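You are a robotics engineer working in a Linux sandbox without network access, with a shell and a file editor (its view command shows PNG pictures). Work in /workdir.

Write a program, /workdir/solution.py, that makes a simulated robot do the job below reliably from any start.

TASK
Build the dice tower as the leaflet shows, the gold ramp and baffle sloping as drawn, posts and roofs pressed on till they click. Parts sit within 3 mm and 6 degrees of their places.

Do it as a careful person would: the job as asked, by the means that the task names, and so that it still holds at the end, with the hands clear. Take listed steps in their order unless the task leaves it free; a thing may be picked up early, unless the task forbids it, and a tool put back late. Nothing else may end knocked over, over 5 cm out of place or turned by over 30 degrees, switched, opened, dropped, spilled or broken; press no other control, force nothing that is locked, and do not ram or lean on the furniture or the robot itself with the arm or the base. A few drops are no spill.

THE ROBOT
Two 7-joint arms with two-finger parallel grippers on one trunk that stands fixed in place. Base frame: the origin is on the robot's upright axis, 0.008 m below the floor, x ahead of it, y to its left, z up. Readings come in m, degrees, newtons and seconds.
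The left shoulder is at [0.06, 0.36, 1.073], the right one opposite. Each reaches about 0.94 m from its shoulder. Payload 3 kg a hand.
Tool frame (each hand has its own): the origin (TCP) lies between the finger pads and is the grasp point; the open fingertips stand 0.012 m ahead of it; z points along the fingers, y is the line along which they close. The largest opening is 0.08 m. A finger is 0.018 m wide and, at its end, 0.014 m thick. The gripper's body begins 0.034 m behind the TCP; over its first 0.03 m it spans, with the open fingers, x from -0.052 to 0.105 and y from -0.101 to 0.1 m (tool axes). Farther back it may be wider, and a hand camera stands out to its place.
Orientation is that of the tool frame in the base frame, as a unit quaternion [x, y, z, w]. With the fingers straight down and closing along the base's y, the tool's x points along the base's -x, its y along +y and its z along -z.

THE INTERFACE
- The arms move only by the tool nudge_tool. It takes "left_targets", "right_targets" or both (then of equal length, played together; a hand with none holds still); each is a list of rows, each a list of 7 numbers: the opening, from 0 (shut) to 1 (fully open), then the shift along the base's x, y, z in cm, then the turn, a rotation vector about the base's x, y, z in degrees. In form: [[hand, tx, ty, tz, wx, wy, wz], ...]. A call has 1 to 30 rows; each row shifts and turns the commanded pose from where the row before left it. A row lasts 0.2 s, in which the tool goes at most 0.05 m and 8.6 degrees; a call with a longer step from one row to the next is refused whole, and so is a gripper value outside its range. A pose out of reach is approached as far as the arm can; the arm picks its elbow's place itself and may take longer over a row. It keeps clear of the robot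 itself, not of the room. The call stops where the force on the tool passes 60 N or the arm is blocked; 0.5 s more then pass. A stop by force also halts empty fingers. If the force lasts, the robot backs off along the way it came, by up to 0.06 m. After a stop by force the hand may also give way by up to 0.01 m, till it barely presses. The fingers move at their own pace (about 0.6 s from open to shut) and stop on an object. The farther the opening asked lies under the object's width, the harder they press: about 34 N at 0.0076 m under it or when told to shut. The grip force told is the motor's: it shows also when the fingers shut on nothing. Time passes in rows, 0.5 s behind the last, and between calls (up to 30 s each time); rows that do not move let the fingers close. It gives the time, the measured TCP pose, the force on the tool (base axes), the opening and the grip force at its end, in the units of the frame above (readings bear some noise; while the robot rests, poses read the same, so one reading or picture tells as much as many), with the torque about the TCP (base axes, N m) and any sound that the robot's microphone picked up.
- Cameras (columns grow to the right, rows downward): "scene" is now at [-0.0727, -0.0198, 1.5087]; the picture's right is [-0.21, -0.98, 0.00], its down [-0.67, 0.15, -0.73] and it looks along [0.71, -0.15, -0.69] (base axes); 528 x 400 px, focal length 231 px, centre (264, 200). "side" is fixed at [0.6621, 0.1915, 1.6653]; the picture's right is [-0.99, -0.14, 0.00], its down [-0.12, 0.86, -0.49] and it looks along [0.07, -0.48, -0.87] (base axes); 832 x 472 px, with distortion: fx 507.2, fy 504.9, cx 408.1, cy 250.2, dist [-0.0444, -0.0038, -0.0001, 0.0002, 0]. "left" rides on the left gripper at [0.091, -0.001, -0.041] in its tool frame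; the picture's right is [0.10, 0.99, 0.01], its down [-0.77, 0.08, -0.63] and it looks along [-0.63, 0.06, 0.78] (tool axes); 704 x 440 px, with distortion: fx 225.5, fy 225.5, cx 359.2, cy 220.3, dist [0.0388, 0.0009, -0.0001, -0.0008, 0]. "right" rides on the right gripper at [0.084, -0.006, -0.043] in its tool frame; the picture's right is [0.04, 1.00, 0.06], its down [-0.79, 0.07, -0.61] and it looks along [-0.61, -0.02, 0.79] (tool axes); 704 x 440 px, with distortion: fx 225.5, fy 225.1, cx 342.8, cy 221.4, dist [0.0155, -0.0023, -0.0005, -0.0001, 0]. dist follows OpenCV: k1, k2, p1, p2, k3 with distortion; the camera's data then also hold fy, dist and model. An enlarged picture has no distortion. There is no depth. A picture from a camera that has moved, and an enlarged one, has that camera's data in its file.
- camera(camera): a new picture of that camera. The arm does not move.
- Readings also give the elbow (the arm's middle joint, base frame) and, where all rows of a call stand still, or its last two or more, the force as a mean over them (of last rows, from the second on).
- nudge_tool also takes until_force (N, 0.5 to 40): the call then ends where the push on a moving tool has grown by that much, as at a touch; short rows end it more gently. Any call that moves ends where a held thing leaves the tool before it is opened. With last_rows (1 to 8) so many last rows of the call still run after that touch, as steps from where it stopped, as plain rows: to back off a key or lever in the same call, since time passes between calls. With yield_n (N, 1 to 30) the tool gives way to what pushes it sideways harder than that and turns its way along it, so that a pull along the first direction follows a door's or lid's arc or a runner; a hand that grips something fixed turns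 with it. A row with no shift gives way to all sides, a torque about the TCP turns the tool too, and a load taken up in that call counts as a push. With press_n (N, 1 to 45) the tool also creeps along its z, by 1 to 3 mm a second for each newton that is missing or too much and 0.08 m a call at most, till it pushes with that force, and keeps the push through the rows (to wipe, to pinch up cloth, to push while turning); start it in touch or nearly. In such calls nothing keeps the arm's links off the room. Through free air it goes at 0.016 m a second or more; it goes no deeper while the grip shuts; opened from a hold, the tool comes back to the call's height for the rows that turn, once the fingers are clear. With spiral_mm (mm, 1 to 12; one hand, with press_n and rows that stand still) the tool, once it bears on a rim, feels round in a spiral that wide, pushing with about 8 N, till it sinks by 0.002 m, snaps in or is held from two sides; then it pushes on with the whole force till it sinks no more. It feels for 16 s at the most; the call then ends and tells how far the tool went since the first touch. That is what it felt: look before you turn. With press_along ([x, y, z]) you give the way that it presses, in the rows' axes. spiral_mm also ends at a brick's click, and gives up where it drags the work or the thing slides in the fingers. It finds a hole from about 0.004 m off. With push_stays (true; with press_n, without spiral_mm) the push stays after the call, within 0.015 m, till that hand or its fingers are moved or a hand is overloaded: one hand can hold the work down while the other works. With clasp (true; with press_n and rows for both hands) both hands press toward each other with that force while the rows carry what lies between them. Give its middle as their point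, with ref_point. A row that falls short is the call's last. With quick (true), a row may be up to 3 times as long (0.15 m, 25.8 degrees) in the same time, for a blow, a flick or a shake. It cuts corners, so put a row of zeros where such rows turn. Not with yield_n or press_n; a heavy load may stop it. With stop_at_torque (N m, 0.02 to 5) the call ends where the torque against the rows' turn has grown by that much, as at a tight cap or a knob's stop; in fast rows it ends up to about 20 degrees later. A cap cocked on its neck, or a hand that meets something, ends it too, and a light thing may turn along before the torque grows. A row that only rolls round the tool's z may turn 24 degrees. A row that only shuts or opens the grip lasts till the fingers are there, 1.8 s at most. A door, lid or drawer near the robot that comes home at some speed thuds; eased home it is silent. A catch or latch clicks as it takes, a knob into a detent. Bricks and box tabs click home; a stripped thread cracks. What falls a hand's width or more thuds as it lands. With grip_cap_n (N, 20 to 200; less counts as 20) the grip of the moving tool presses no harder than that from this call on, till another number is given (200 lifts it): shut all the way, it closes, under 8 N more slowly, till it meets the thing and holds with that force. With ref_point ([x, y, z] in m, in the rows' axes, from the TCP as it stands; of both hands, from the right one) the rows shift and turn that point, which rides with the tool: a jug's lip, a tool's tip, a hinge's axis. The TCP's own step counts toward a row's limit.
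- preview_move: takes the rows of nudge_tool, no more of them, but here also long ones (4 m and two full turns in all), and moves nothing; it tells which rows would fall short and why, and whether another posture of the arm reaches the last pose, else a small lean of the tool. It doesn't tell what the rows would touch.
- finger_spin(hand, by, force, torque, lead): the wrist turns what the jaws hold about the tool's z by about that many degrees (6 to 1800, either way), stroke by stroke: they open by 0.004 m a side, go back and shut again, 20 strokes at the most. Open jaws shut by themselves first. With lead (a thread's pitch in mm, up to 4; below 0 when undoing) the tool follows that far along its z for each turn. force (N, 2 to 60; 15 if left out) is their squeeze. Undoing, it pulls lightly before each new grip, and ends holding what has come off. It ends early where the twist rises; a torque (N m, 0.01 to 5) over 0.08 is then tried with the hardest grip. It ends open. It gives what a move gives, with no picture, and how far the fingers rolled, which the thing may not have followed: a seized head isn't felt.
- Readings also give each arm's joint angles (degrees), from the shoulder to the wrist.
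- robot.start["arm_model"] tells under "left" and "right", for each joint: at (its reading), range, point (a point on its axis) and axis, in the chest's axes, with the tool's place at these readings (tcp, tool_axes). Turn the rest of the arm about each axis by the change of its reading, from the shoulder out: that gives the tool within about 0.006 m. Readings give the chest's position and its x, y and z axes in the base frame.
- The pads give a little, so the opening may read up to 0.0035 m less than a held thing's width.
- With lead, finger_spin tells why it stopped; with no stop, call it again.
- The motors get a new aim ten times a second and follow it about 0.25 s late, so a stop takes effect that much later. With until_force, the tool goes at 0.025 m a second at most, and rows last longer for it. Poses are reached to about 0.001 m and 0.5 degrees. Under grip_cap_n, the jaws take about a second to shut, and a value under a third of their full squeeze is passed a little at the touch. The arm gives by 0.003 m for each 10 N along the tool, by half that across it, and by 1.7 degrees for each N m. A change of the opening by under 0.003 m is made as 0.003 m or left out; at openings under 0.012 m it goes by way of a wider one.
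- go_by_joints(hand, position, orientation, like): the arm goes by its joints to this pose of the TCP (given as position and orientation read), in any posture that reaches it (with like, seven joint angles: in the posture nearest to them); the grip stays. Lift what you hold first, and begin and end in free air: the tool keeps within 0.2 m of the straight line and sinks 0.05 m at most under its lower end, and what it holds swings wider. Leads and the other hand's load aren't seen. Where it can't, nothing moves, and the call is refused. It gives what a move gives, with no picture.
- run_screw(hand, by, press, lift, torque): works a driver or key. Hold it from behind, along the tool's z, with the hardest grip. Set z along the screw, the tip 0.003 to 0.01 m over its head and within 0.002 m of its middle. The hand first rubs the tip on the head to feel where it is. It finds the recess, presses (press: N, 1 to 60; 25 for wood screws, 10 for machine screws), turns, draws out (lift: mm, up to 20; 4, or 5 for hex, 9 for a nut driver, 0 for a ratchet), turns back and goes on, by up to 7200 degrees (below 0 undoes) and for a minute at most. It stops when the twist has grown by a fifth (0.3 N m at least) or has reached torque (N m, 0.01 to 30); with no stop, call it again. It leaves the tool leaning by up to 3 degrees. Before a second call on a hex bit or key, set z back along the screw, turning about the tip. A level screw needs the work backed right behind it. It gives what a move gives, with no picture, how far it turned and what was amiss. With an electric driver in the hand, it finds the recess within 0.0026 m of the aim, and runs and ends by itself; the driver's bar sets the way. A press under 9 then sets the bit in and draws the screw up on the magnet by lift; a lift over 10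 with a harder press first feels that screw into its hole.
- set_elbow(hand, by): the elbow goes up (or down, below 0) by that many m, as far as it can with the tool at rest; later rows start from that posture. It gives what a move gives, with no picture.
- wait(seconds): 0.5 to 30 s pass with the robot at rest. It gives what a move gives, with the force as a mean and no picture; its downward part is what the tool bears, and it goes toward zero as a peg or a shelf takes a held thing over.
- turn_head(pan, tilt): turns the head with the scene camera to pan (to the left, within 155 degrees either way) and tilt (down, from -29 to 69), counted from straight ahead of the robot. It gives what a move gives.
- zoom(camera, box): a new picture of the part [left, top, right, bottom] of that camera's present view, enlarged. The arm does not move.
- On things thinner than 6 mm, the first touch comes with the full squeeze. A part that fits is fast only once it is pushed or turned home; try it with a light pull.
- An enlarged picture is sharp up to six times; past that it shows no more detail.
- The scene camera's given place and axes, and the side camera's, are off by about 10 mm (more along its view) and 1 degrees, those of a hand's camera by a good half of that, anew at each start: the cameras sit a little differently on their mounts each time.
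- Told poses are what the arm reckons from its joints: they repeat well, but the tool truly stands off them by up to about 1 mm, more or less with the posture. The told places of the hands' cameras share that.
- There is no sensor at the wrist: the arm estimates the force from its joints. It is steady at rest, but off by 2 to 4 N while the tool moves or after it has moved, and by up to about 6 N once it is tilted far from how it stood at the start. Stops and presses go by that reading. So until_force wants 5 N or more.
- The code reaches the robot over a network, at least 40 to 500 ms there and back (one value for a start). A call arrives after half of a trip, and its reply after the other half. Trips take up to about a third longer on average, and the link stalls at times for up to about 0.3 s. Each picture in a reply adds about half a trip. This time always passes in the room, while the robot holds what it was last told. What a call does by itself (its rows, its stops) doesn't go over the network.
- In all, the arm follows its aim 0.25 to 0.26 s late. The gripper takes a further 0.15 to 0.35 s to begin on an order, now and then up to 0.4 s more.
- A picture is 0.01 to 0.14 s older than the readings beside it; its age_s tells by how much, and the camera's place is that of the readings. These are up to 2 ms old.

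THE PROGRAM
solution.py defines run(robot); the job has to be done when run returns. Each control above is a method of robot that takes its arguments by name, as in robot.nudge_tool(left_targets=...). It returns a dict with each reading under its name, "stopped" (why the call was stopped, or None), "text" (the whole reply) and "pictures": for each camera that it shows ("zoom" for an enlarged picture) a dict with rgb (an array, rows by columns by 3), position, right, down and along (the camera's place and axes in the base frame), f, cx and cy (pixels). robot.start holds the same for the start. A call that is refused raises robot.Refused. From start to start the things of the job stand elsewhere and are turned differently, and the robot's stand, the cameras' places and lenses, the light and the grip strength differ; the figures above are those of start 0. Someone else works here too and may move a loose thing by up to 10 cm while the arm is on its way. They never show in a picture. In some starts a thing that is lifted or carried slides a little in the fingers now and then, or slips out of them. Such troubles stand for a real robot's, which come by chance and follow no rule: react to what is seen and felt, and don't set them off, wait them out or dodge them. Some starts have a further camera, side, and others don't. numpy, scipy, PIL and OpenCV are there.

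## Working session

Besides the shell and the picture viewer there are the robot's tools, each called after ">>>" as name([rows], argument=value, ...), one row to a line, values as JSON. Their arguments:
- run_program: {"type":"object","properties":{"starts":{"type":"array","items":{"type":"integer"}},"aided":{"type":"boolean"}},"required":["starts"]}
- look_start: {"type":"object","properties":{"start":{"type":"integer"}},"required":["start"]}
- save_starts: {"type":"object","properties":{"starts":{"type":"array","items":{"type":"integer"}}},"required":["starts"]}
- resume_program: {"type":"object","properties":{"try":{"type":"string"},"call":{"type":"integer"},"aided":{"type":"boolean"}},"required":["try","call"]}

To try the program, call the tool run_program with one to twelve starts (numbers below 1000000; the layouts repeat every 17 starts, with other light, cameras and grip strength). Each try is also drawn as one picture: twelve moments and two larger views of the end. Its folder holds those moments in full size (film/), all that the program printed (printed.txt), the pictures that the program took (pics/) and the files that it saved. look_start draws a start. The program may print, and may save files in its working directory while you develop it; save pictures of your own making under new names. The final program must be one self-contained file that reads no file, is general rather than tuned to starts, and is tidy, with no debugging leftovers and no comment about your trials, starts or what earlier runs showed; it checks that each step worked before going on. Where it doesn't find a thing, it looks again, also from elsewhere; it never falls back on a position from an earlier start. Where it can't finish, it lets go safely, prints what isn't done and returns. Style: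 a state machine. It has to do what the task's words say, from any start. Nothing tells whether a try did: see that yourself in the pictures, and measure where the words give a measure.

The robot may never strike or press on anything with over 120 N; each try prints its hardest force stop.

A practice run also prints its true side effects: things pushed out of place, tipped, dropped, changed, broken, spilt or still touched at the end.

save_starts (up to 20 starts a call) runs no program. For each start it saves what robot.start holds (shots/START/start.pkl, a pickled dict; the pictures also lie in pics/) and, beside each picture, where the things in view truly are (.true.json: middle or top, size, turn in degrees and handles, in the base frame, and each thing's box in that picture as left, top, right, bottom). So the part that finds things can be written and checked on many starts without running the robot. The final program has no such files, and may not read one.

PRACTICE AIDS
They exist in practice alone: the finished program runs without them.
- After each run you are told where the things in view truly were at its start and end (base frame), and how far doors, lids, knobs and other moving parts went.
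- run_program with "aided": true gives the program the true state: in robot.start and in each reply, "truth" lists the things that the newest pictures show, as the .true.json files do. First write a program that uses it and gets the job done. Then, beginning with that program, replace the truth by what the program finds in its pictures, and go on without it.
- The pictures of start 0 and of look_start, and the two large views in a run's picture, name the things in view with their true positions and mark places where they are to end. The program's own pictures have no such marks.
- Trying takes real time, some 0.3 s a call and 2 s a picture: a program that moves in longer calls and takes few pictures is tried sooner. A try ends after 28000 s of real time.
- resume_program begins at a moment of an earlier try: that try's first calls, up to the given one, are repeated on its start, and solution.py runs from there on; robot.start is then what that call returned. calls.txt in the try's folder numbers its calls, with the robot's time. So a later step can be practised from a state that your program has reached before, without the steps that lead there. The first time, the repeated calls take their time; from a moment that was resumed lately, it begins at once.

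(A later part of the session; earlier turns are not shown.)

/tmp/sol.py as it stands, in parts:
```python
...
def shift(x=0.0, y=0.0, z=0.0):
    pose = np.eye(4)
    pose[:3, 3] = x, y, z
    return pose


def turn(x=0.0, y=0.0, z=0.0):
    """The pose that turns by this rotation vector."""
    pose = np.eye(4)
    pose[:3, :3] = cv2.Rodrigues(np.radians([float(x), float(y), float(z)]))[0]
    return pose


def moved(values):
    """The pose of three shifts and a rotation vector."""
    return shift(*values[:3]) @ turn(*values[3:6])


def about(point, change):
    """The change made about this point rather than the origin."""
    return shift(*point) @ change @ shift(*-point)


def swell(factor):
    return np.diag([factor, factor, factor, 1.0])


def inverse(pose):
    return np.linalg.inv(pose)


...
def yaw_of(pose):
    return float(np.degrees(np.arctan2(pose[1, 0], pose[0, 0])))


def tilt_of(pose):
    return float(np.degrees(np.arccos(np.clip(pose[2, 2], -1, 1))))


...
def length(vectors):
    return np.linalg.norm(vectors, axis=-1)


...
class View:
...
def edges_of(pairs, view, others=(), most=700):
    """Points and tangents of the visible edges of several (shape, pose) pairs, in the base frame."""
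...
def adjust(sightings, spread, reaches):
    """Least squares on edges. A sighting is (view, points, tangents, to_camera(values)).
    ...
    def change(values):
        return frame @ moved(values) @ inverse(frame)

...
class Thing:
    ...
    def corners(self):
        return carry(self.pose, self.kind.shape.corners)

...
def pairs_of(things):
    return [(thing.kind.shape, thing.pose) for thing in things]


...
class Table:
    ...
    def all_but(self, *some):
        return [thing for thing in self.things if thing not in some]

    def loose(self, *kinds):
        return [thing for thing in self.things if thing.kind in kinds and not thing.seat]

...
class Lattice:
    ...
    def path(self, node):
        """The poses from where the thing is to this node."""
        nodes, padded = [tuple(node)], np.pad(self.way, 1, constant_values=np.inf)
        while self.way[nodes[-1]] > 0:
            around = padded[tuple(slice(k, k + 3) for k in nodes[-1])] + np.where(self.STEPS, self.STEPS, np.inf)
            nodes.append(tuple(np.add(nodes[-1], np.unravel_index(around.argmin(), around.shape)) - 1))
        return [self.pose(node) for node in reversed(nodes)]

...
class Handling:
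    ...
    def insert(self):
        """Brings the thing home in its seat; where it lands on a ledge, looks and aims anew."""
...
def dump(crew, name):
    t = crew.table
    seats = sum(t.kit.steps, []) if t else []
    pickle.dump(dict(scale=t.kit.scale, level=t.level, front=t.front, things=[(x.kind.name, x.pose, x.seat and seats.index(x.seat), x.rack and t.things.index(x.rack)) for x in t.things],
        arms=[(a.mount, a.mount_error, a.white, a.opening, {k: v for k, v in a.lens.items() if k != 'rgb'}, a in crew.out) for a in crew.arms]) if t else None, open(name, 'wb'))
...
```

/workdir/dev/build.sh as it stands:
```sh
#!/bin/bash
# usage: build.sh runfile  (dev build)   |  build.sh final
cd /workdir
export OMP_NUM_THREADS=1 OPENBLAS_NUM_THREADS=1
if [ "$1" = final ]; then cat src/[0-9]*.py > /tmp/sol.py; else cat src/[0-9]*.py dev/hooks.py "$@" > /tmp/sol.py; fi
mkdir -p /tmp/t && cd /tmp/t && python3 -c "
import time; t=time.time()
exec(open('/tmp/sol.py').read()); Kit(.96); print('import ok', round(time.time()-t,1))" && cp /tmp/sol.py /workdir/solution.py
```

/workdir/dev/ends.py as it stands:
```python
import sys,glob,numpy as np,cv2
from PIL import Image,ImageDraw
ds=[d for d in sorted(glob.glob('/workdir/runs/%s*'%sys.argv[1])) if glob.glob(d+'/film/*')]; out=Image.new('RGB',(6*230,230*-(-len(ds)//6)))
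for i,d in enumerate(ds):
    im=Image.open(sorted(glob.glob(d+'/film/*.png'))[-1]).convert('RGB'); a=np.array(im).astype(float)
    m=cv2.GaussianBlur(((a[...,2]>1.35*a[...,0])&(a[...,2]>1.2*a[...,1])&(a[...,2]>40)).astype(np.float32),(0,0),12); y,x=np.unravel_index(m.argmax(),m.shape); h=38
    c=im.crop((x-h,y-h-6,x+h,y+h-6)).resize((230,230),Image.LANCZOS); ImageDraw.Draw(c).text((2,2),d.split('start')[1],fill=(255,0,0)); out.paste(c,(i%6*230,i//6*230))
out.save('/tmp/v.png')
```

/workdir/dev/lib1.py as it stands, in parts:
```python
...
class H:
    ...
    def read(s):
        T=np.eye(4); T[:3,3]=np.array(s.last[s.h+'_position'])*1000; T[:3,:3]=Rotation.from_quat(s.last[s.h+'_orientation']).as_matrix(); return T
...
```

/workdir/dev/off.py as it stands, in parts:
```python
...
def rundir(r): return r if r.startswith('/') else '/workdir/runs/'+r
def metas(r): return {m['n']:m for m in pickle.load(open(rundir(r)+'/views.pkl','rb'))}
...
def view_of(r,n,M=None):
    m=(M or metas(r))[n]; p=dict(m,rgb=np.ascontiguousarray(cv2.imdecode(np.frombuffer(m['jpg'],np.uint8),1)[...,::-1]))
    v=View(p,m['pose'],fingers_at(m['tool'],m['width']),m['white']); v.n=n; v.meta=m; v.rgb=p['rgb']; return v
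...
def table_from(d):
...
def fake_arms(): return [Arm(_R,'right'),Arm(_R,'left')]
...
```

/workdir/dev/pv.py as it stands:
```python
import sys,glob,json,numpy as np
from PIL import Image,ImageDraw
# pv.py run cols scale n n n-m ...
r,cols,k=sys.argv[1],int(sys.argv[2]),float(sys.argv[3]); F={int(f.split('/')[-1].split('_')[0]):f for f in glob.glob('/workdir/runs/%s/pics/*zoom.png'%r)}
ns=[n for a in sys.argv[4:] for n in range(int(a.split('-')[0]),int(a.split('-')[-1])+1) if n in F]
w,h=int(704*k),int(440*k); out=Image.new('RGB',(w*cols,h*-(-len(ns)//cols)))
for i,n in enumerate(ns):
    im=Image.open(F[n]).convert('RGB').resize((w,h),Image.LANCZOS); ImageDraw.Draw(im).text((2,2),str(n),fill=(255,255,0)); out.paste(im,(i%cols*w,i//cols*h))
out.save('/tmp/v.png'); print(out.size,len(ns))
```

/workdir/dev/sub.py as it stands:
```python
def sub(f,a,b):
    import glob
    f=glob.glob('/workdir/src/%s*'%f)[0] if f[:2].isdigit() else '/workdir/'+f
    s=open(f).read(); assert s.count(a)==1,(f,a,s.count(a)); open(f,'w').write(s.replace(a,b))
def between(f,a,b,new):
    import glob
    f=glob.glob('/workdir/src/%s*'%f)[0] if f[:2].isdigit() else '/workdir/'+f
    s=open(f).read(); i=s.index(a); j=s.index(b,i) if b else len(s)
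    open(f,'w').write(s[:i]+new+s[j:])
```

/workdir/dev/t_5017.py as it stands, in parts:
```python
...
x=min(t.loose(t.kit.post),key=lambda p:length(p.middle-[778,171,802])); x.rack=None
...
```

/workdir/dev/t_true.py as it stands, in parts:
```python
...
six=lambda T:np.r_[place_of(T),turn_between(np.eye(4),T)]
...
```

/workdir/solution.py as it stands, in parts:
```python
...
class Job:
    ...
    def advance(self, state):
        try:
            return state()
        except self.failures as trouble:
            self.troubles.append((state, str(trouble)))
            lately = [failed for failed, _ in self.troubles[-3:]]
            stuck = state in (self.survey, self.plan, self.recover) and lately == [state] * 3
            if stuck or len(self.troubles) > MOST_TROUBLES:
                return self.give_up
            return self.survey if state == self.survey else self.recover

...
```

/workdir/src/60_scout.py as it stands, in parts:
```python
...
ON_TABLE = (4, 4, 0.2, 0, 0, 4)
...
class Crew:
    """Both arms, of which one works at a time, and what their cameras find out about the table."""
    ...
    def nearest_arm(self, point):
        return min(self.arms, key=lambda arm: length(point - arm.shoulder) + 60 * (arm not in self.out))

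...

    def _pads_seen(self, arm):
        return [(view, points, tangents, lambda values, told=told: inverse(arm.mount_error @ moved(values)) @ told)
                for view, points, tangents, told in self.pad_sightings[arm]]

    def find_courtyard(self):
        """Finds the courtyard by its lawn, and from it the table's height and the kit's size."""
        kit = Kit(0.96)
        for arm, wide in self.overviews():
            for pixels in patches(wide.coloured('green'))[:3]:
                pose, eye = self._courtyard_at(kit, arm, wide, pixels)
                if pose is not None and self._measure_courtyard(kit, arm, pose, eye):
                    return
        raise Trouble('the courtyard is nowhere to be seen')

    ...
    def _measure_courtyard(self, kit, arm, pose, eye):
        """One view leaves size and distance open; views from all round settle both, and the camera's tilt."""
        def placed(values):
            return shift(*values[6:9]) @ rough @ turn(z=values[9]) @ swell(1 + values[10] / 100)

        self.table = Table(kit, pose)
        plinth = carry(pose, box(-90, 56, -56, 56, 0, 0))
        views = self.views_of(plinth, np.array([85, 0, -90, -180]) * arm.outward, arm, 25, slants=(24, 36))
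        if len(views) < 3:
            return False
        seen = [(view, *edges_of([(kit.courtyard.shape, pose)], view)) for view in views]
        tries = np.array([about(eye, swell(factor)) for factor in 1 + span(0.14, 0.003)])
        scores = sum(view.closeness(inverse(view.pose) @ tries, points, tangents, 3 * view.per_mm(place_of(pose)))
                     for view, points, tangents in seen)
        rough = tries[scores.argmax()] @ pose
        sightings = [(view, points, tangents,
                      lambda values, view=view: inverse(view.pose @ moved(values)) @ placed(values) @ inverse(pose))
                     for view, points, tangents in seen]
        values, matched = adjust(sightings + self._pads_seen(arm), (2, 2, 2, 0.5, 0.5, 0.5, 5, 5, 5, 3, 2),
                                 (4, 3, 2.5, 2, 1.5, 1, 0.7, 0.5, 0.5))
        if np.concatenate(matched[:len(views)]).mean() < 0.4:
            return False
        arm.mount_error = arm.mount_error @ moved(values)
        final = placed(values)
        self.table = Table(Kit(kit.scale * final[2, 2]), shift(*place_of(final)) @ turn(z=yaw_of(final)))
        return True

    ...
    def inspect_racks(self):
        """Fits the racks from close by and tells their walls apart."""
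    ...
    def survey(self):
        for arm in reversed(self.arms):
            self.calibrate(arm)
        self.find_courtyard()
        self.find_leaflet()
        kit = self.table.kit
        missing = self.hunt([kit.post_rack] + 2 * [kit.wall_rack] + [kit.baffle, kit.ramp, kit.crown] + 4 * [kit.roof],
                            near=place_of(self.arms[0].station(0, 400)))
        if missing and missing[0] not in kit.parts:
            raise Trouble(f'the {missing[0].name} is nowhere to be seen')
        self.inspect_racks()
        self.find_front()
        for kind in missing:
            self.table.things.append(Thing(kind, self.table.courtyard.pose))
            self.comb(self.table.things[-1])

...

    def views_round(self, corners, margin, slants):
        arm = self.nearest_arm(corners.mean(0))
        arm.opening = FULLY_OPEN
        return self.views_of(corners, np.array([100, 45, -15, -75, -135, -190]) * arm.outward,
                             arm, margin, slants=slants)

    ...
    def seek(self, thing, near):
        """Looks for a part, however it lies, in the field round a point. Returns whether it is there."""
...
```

```bash
cd /workdir && python3 - <<'EOF'
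import sys; sys.path.insert(0,'dev')
from sub import *
between('60','    def _pads_seen(self, arm):','    def find_courtyard','''    def _fit_mount(self, arm, seen, change, spread):
        """Fits how the camera sits to the pads and to edges seen from all round, which move by change(values).

        Returns those values, or None if the views don't bear the fit out.
        """
        pads = [(view, points, tangents, lambda values, told=told: inverse(arm.mount_error @ moved(values)) @ told)
                for view, points, tangents, told in self.pad_sightings[arm]]
        sightings = [(view, points, tangents,
                      lambda values, view=view: inverse(view.pose @ moved(values)) @ change(values[6:]))
                     for view, points, tangents in seen if len(points) >= 12]
        values, matched = adjust(sightings + pads, (2, 2, 2, 0.5, 0.5, 0.5, *spread),
                                 (4, 3, 2.5, 2, 1.5, 1, 0.7, 0.5, 0.5))
        if len(sightings) < 3 or np.concatenate(matched[:len(sightings)]).mean() < 0.4:
            return None
        arm.mount_error = arm.mount_error @ moved(values)
        return values[6:]

    def true_up(self, arm):
        """The pads leave a camera's tilt open; views from all round a thing near its arm settle that."""
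        table, kit = self.table, self.table.kit
        things = table.loose(kit.courtyard, kit.baffle, kit.crown)
        for thing in sorted(things, key=lambda each: length(each.middle - arm.shoulder)):
            seen = [(view, *edges_of(pairs_of([thing]), view, pairs_of(table.all_but(thing))))
                    for view in self.views_round(thing.corners, 15, (24, 36), arm)]
            if self._fit_mount(arm, seen, lambda values: about(thing.middle, moved(values)), ON_TABLE) is not None:
                return

''')
sub('60','''        """Finds the courtyard by its lawn, and from it the table's height and the kit's size."""''',
'''        """Finds the courtyard by its lawn, and from it the table's height and the kit's size. Returns the arm used."""''')
sub('60','''self._measure_courtyard(kit, arm, pose, eye):
                    return
''','''self._measure_courtyard(kit, arm, pose, eye):
                    return arm
''')
sub('60','shift(*values[6:9]) @ rough @ turn(z=values[9]) @ swell(1 + values[10] / 100)','shift(*values[:3]) @ rough @ turn(z=values[3]) @ swell(1 + values[4] / 100)')
between('60','''        sightings = [(view, points, tangents,
                      lambda values, view=view: inverse(view.pose @ moved(values)) @ placed(values)''','        final = placed(values)','''        values = self._fit_mount(arm, seen, lambda values: placed(values) @ inverse(pose), (5, 5, 5, 3, 2))
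        if values is None:
            return False
''')
sub('60','        self.find_courtyard()\n','        trued = self.find_courtyard()\n')
sub('60','        self.inspect_racks()\n','        self.true_up(next(arm for arm in self.arms if arm is not trued))\n        self.inspect_racks()\n')
sub('60','''    def views_round(self, corners, margin, slants):
        arm = self.nearest_arm(corners.mean(0))''','''    def views_round(self, corners, margin, slants, arm=None):
        arm = arm or self.nearest_arm(corners.mean(0))''')
EOF
diff /tmp/src_046/60_scout.py src/60_scout.py | grep -c .; awk 'length>120' src/*.py
cat > /tmp/t1.py <<'EOF'
__name__='x'
exec(open('/workdir/dev/t_true.py').read())
for s in ('5017','4014','4015','5019'):
    r='050_start'+s; D=pickle.load(open(rundir(r)+'/sets.pkl','rb')); M=metas(r); t=table_from(D['table']); i,ns=D['sets'][-1]
    side=M[ns[0]]['side']; arm=fake_arms()[1]; err=arm.mount_error=inverse(M[ns[0]]['told'])@M[ns[0]]['pose']
    crew=Crew.__new__(Crew); crew.table=t; crew.pad_sightings={arm:pads(r,M,side)}; crew.views_round=lambda *a:[view_of(r,n,M) for n in ns]
    crew.true_up(arm); print(s,six(inverse(err)@arm.mount_error))
    if s=='5017': pickle.dump(arm.mount_error,open('/tmp/err.pkl','wb'))
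EOF
python3 /tmp/t1.py; sed "s|^def V(n|d['arms'][1]=(mount,pickle.load(open('/tmp/err.pkl','rb')),white)\ndef V(n|" dev/t_5017.py > /tmp/t2.py; cat >> /tmp/t2.py <<'EOF'
crew.views_round=lambda c,margin,s: close if margin else far
x.pose=shift(670,30,900); print(crew.seek(x,x.middle),x.middle,yaw_of(x.pose),tilt_of(x.pose))
EOF
python3 /tmp/t2.py
```

```text
66
5017 [-1.02  0.33  0.05  0.15  0.51 -0.14]
4014 [-0.18 -0.21  0.16 -0.14  0.1  -0.01]
4015 [-0.09  0.2  -0.03  0.1   0.04 -0.01]
5019 [ 0.09  0.08 -0.05  0.07 -0.05  0.01]
{95: ('plan', 0), 112: ('plan', 0), 136: ('plan', 1), 164: ('plan', 2)}
True True [601.43  90.74 752.2 ] 737.5760341601439 0.9506483151380298
far [(np.float64(0.85), array([691.08,  67.89, 799.4 ]), 0.0, -145), (np.float64(0.85), array([691.08,  67.89, 799.39]), 0.0, -145), (np.float64(0.85), array([691.07,  67.88, 799.4 ]), 0.0, -145)]
   0.84 [691.08  67.89 799.4 ] [0.87 0.82 0.89 0.8  0.91 0.86] True [0.93 0.92 0.85 0.71 0.75 0.9 ]
   0.84 [691.08  67.89 799.39] [0.86 0.83 0.89 0.8  0.91 0.86] True [0.93 0.92 0.85 0.71 0.75 0.9 ]
   0.83 [691.07  67.88 799.4 ] [0.87 0.83 0.89 0.8  0.91 0.86] True [0.93 0.9  0.85 0.71 0.75 0.9 ]
close [(np.float64(0.84), array([691.38,  68.  , 799.36]), 0.1, -146), (np.float64(0.84), array([691.38,  68.  , 799.35]), 0.1, -146), (np.float64(0.84), array([691.38,  68.  , 799.36]), 0.1, -146)]
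   0.8 [691.38  68.   799.36] [0.85 0.87 0.92 0.85 0.92 0.89] True [0.96 0.9  0.92 0.82 0.8  0.8 ]
   0.8 [691.38  68.   799.35] [0.85 0.87 0.92 0.85 0.92 0.89] True [0.96 0.9  0.92 0.82 0.8  0.8 ]
   0.8 [691.38  68.   799.36] [0.85 0.87 0.92 0.85 0.92 0.89] True [0.96 0.9  0.92 0.82 0.8  0.8 ]
True [691.38  68.   798.89] -55.972067884078015 0.0
```

```bash
cd /workdir && python3 - <<'EOF'
import glob,numpy as np,cv2
from PIL import Image,ImageDraw
out=Image.new('RGB',(6*240,4*160))
for j,s in enumerate((4015,4014)):
    for i,f in enumerate(sorted(glob.glob('runs/048_start%d/film/*.png'%s))):
        im=Image.open(f).convert('RGB'); w,h=im.size
        c=im.crop((w//2-75,h//2-45,w//2+75,h//2+55)).resize((240,160),Image.LANCZOS); ImageDraw.Draw(c).text((2,2),'%d %s'%(s,f.split('_')[-1]),fill=(255,0,0)); out.paste(c,(i%6*240,(2*j+i//6)*160))
out.save('/tmp/v2.png')
EOF
```

```text
(no output)
```

View /tmp/v2.png

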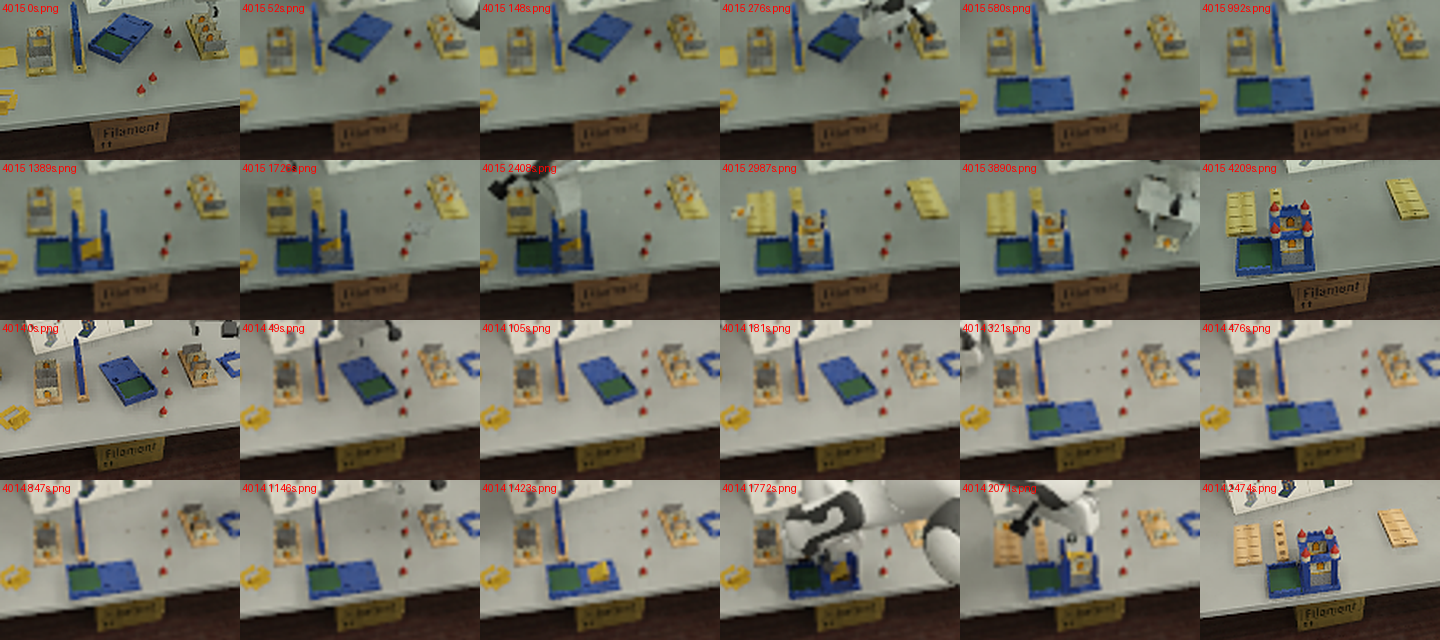

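```bash
cd /workdir && cmp solution.py /tmp/final_046.py && echo "solution = final_046"; python3 dev/pv.py 048_start4014 12 0.165 135-440; cp /tmp/v.png /tmp/v1.png; python3 dev/pv.py 048_start4015 12 0.165 100-400
```

```text
solution = final_046
(1392, 576) 92
(1392, 648) 105
```

View /tmp/v1.png

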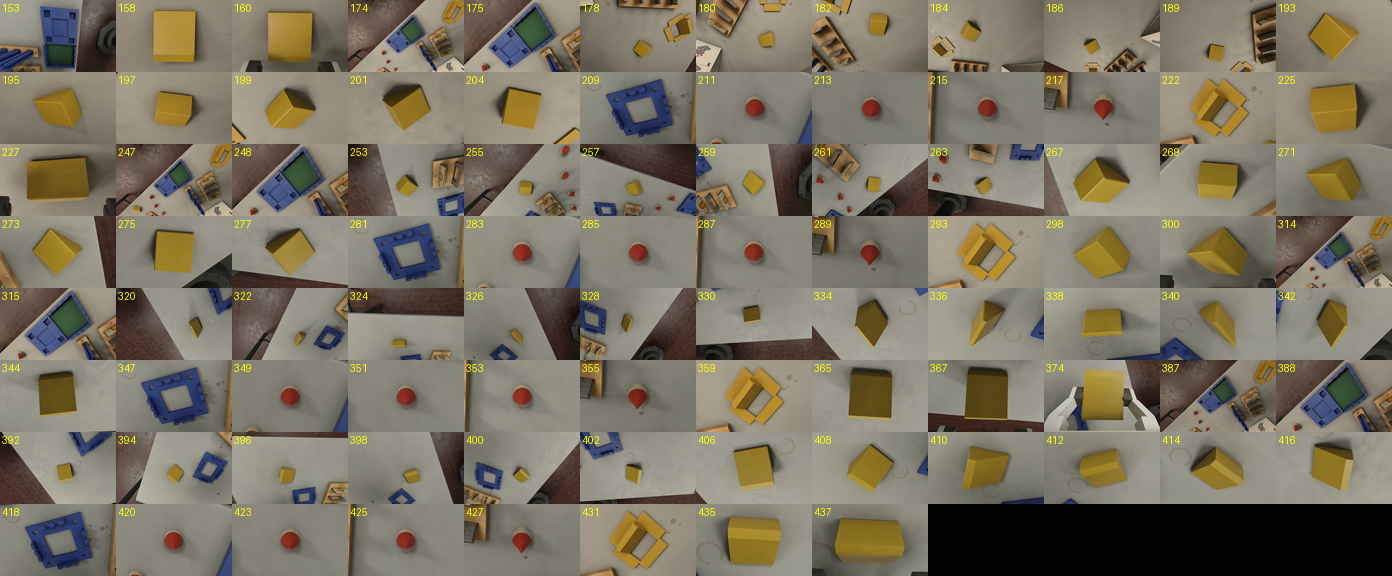

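View /tmp/v.png

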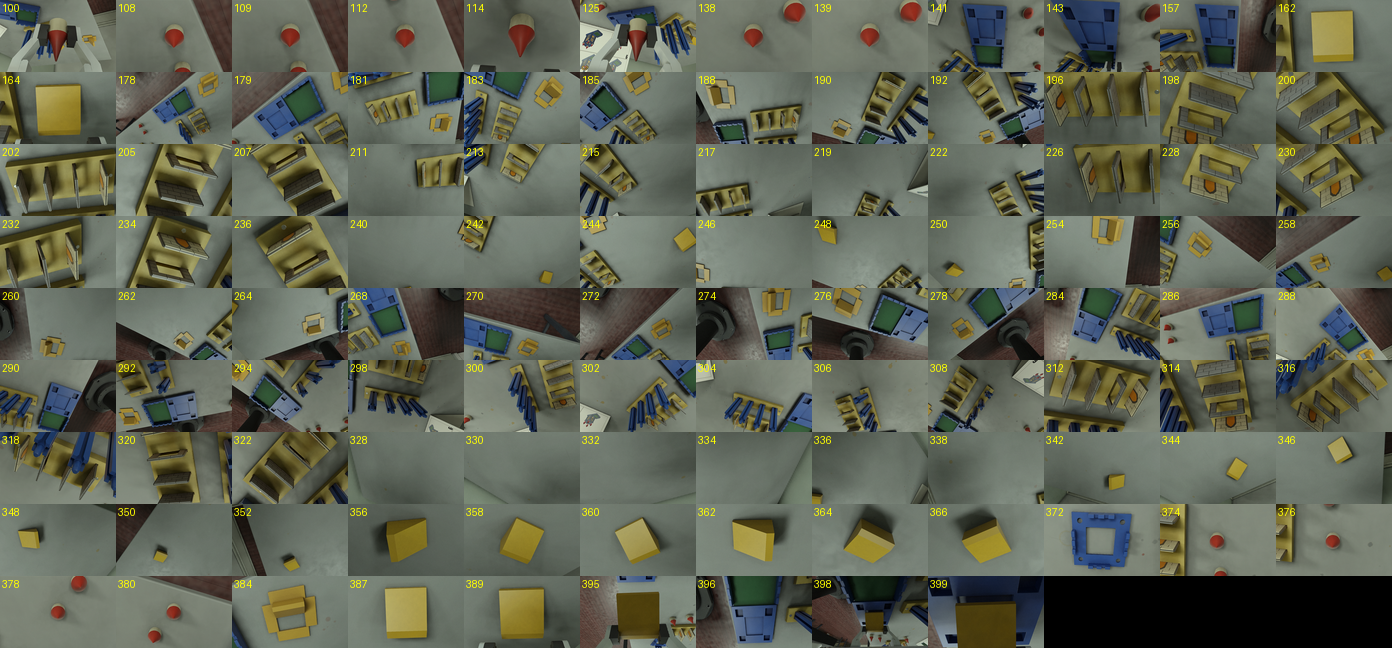

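>>> run_program(starts=[5023])

```text
start 5023: the program ran to its end; ended at 1563 s after 698 calls; force stops 0; side effects: none; picture: runs/051_start5023/film.png
truly, at the start (base frame, m): tower courtyard middle [0.738, -0.174, 0.746], turned -99.0 degrees; dice ramp middle [0.892, 0.23, 0.747], turned -44.0 degrees; gate wall middle [0.809, -0.423, 0.759], turned -93.0 degrees; window wall middle [0.793, 0.048, 0.759], turned 87.0 degrees; plain wall middle [0.75, 0.051, 0.759], turned -93.0 degrees; window wall middle [0.835, 0.046, 0.759], turned -93.0 degrees; plain wall middle [0.682, -0.416, 0.759], turned 87.0 degrees; window wall middle [0.766, -0.421, 0.759], turned -93.0 degrees; plain wall middle [0.708, 0.053, 0.759], turned 87.0 degrees; window wall middle [0.724, -0.419, 0.759], turned 87.0 degrees; dice baffle middle [0.692, 0.186, 0.746], turned -51.0 degrees; battlement crown middle [0.854, -0.527, 0.74], turned -72.0 degrees; grooved post middle [0.702, -0.047, 0.797], turned -93.0 degrees; grooved post middle [0.745, -0.049, 0.797], turned -93.0 degrees; grooved post middle [0.787, -0.052, 0.797], turned -93.0 degrees; grooved post middle [0.829, -0.054, 0.797], turned -93.0 degrees
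truly, at the end (base frame, m): tower courtyard middle [0.597, -0.076, 0.746], turned 179.0 degrees; dice ramp middle [0.597, -0.119, 0.758], turned 179.0 degrees; gate wall middle [0.598, -0.083, 0.771], turned 179.0 degrees; window wall middle [0.634, -0.12, 0.823], turned 89.0 degrees; plain wall middle [0.634, -0.12, 0.771], turned -91.0 degrees; window wall middle [0.597, -0.083, 0.823], turned -1.0 degrees; plain wall middle [0.597, -0.156, 0.771], turned -1.0 degrees; window wall middle [0.597, -0.156, 0.823], turned 179.0 degrees; plain wall middle [0.561, -0.119, 0.771], turned 89.0 degrees; window wall middle [0.56, -0.119, 0.823], turned 89.0 degrees; dice baffle middle [0.597, -0.119, 0.809], turned 179.0 degrees; battlement crown middle [0.597, -0.119, 0.857], turned -91.0 degrees; grooved post middle [0.634, -0.083, 0.799], turned -1.0 degrees; grooved post middle [0.56, -0.156, 0.799], turned -1.0 degrees; grooved post middle [0.561, -0.082, 0.799], turned -1.0 degrees; grooved post middle [0.633, -0.157, 0.799], turned -1.0 degrees
```

```bash
cd /workdir && cmp solution.py /tmp/final_046.py && echo "solution = final_046"; diff -r /tmp/src_046 src; python3 dev/ends.py 051 && python3 -c "
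from PIL import Image
Image.open('/tmp/v.png').crop((0,0,230,230)).save('/tmp/v.png')"
```

```text
solution = final_046
diff -r /tmp/src_046/60_scout.py src/60_scout.py
148,149c148,153
<     def _pads_seen(self, arm):
<         return [(view, points, tangents, lambda values, told=told: inverse(arm.mount_error @ moved(values)) @ told)
---
>     def _fit_mount(self, arm, seen, change, spread):
>         """Fits how the camera sits to the pads and to edges seen from all round, which move by change(values).
> 
>         Returns those values, or None if the views don't bear the fit out.
>         """
>         pads = [(view, points, tangents, lambda values, told=told: inverse(arm.mount_error @ moved(values)) @ told)
150a155,173
>         sightings = [(view, points, tangents,
>                       lambda values, view=view: inverse(view.pose @ moved(values)) @ change(values[6:]))
>                      for view, points, tangents in seen if len(points) >= 12]
>         values, matched = adjust(sightings + pads, (2, 2, 2, 0.5, 0.5, 0.5, *spread),
>                                  (4, 3, 2.5, 2, 1.5, 1, 0.7, 0.5, 0.5))
>         if len(sightings) < 3 or np.concatenate(matched[:len(sightings)]).mean() < 0.4:
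>             return None
>         arm.mount_error = arm.mount_error @ moved(values)
>         return values[6:]
> 
>     def true_up(self, arm):
>         """The pads leave a camera's tilt open; views from all round a thing near its arm settle that."""
>         table, kit = self.table, self.table.kit
>         things = table.loose(kit.courtyard, kit.baffle, kit.crown)
>         for thing in sorted(things, key=lambda each: length(each.middle - arm.shoulder)):
>             seen = [(view, *edges_of(pairs_of([thing]), view, pairs_of(table.all_but(thing))))
>                     for view in self.views_round(thing.corners, 15, (24, 36), arm)]
>             if self._fit_mount(arm, seen, lambda values: about(thing.middle, moved(values)), ON_TABLE) is not None:
>                 return
153c176
<         """Finds the courtyard by its lawn, and from it the table's height and the kit's size."""
---
>         """Finds the courtyard by its lawn, and from it the table's height and the kit's size. Returns the arm used."""
159c182
<                     return
---
>                     return arm
183c206
<             return shift(*values[6:9]) @ rough @ turn(z=values[9]) @ swell(1 + values[10] / 100)
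---
>             return shift(*values[:3]) @ rough @ turn(z=values[3]) @ swell(1 + values[4] / 100)
195,200c218,219
<         sightings = [(view, points, tangents,
<                       lambda values, view=view: inverse(view.pose @ moved(values)) @ placed(values) @ inverse(pose))
<                      for view, points, tangents in seen]
<         values, matched = adjust(sightings + self._pads_seen(arm), (2, 2, 2, 0.5, 0.5, 0.5, 5, 5, 5, 3, 2),
<                                  (4, 3, 2.5, 2, 1.5, 1, 0.7, 0.5, 0.5))
<         if np.concatenate(matched[:len(views)]).mean() < 0.4:
---
>         values = self._fit_mount(arm, seen, lambda values: placed(values) @ inverse(pose), (5, 5, 5, 3, 2))
>         if values is None:
202d220
<         arm.mount_error = arm.mount_error @ moved(values)
362c380
<         self.find_courtyard()
---
>         trued = self.find_courtyard()
368a387
>         self.true_up(next(arm for arm in self.arms if arm is not trued))
400,401c419,420
<     def views_round(self, corners, margin, slants):
<         arm = self.nearest_arm(corners.mean(0))
---
>     def views_round(self, corners, margin, slants, arm=None):
>         arm = arm or self.nearest_arm(corners.mean(0))
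```

View /tmp/v.png

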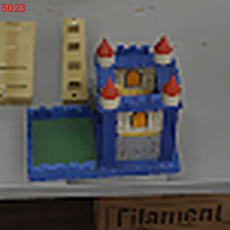

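```bash
cd /workdir && python3 - <<'EOF'
import sys; sys.path.insert(0,'dev')
from sub import *
sub('60','''        pads = [(view, points, tangents, lambda values, told=told: inverse(arm.mount_error @ moved(values)) @ told)
                for view, points, tangents, told in self.pad_sightings[arm]]
''','')
sub('60','    def _fit_mount(self','''    def _pads_seen(self, arm):
        return [(view, points, tangents, lambda values, told=told: inverse(arm.mount_error @ moved(values)) @ told)
                for view, points, tangents, told in self.pad_sightings[arm]]

    def _fit_mount(self''')
sub('60','adjust(sightings + pads, ','adjust(sightings + self._pads_seen(arm), ')
sub('90','''            self.troubles.append((state, str(trouble)))
''','''            print(f'Setback: {trouble}.')
            self.troubles.append((state, str(trouble)))
''')
EOF
dev/build.sh final && awk 'length>120' solution.py; python3 - <<'EOF'
import ast,builtins
src=open('/workdir/solution.py').read(); t=ast.parse(src)
defined={n.name for n in ast.walk(t) if isinstance(n,(ast.FunctionDef,ast.ClassDef))}|{n.attr for n in ast.walk(t) if isinstance(n,ast.Attribute) and isinstance(n.ctx,ast.Store)}|{n.id for n in ast.walk(t) if isinstance(n,ast.Name) and isinstance(n.ctx,ast.Store)}
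own=lambda v:isinstance(v,ast.Name) and v.id in('self','arm','table','kit','thing','view','crew')
print('undefined attrs',{n.attr for n in ast.walk(t) if isinstance(n,ast.Attribute) and own(n.value)}-defined)
EOF
python3 /tmp/t1.py; cp solution.py /tmp/final_052.py; rm -rf /tmp/src_052; cp -r src /tmp/src_052
```

```text
import ok 2.2
undefined attrs set()
5017 [-1.02  0.33  0.05  0.15  0.51 -0.14]
4014 [-0.18 -0.21  0.16 -0.14  0.1  -0.01]
4015 [-0.09  0.2  -0.03  0.1   0.04 -0.01]
5019 [ 0.09  0.08 -0.05  0.07 -0.05  0.01]
```

```bash
cd /workdir && cmp solution.py /tmp/final_052.py && echo "solution = final_052"
```

```text
solution = final_052
```

>>> run_program(starts=[5017,5024])

```text
start 5017: the program ran to its end; ended at 1260 s after 635 calls; force stops 0; side effects: none; picture: runs/052_start5017/film.png
truly, at the start (base frame, m): tower courtyard middle [0.769, 0.025, 0.751], turned -61.0 degrees; dice ramp middle [0.756, 0.439, 0.752], turned -83.0 degrees; gate wall middle [0.818, -0.2, 0.764], turned -77.0 degrees; window wall middle [0.777, -0.209, 0.764], turned -77.0 degrees; plain wall middle [0.9, -0.182, 0.764], turned 103.0 degrees; window wall middle [0.675, 0.25, 0.764], turned -77.0 degrees; plain wall middle [0.757, 0.268, 0.764], turned -77.0 degrees; window wall middle [0.859, -0.191, 0.764], turned -77.0 degrees; plain wall middle [0.716, 0.259, 0.764], turned 103.0 degrees; window wall middle [0.798, 0.277, 0.764], turned -77.0 degrees; dice baffle middle [0.604, 0.332, 0.751], turned -40.0 degrees; battlement crown middle [0.865, -0.327, 0.746], turned -67.0 degrees; grooved post middle [0.697, 0.152, 0.802], turned -77.0 degrees; grooved post middle [0.738, 0.161, 0.802], turned -77.0 degrees; grooved post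 middle [0.778, 0.171, 0.802], turned -77.0 degrees; grooved post middle [0.819, 0.18, 0.802], turned -77.0 degrees
truly, at the end (base frame, m): tower courtyard middle [0.601, 0.09, 0.751], turned -166.0 degrees; dice ramp middle [0.612, 0.049, 0.763], turned -166.0 degrees; gate wall middle [0.603, 0.083, 0.776], turned -166.0 degrees; window wall middle [0.621, 0.013, 0.827], turned -166.0 degrees; plain wall middle [0.576, 0.039, 0.776], turned -76.0 degrees; window wall middle [0.577, 0.039, 0.827], turned -76.0 degrees; plain wall middle [0.647, 0.057, 0.776], turned -76.0 degrees; window wall middle [0.603, 0.083, 0.827], turned 14.0 degrees; plain wall middle [0.62, 0.013, 0.776], turned 14.0 degrees; window wall middle [0.647, 0.057, 0.827], turned -76.0 degrees; dice baffle middle [0.612, 0.049, 0.814], turned -166.0 degrees; battlement crown middle [0.612, 0.048, 0.861], turned -76.0 degrees; grooved post middle [0.568, 0.075, 0.804], turned -76.0 degrees; grooved post middle [0.638, 0.092, 0.804], turned -166.0 degrees; grooved post middle [0.656, 0.022, 0.804], turned -166.0 degrees; grooved post middle [0.585, 0.004, 0.804], turned -166.0 degrees

start 5024: the program ran to its end; ended at 1227 s after 624 calls; force stops 0; side effects: none; picture: runs/052_start5024/film.png
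truly, at the start (base frame, m): tower courtyard middle [0.789, -0.15, 0.751], turned -62.0 degrees; dice ramp middle [0.833, 0.278, 0.752], turned -81.0 degrees; gate wall middle [0.756, -0.371, 0.765], turned -89.0 degrees; window wall middle [0.712, -0.371, 0.765], turned -89.0 degrees; plain wall middle [0.752, 0.099, 0.765], turned -89.0 degrees; window wall middle [0.708, 0.099, 0.765], turned -89.0 degrees; plain wall middle [0.796, 0.1, 0.765], turned -89.0 degrees; window wall middle [0.8, -0.37, 0.765], turned -89.0 degrees; plain wall middle [0.84, 0.1, 0.765], turned -89.0 degrees; window wall middle [0.844, -0.37, 0.765], turned -89.0 degrees; dice baffle middle [0.686, 0.217, 0.751], turned -116.0 degrees; battlement crown middle [0.813, -0.528, 0.745], turned -39.0 degrees; grooved post middle [0.709, -0.001, 0.804], turned -89.0 degrees; grooved post middle [0.753, -0.001, 0.804], turned -89.0 degrees; grooved post middle [0.797, 0.0, 0.804], turned -89.0 degrees; grooved post middle [0.841, 0.0, 0.804], turned -89.0 degrees
truly, at the end (base frame, m): tower courtyard middle [0.616, -0.002, 0.751], turned 179.0 degrees; dice ramp middle [0.615, -0.046, 0.764], turned 179.0 degrees; gate wall middle [0.616, -0.009, 0.777], turned 179.0 degrees; window wall middle [0.578, -0.046, 0.831], turned -91.0 degrees; plain wall middle [0.578, -0.046, 0.777], turned -91.0 degrees; window wall middle [0.616, -0.008, 0.831], turned -1.0 degrees; plain wall middle [0.653, -0.047, 0.777], turned -91.0 degrees; window wall middle [0.615, -0.085, 0.831], turned 178.0 degrees; plain wall middle [0.615, -0.085, 0.777], turned -1.0 degrees; window wall middle [0.653, -0.047, 0.831], turned -91.0 degrees; dice baffle middle [0.616, -0.046, 0.817], turned 179.0 degrees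; battlement crown middle [0.615, -0.046, 0.866], turned -1.0 degrees; grooved post middle [0.578, -0.008, 0.806], turned -1.0 degrees; grooved post middle [0.652, -0.085, 0.806], turned -1.0 degrees; grooved post middle [0.576, -0.084, 0.806], turned -1.0 degrees; grooved post middle [0.654, -0.009, 0.806], turned 179.0 degrees
```

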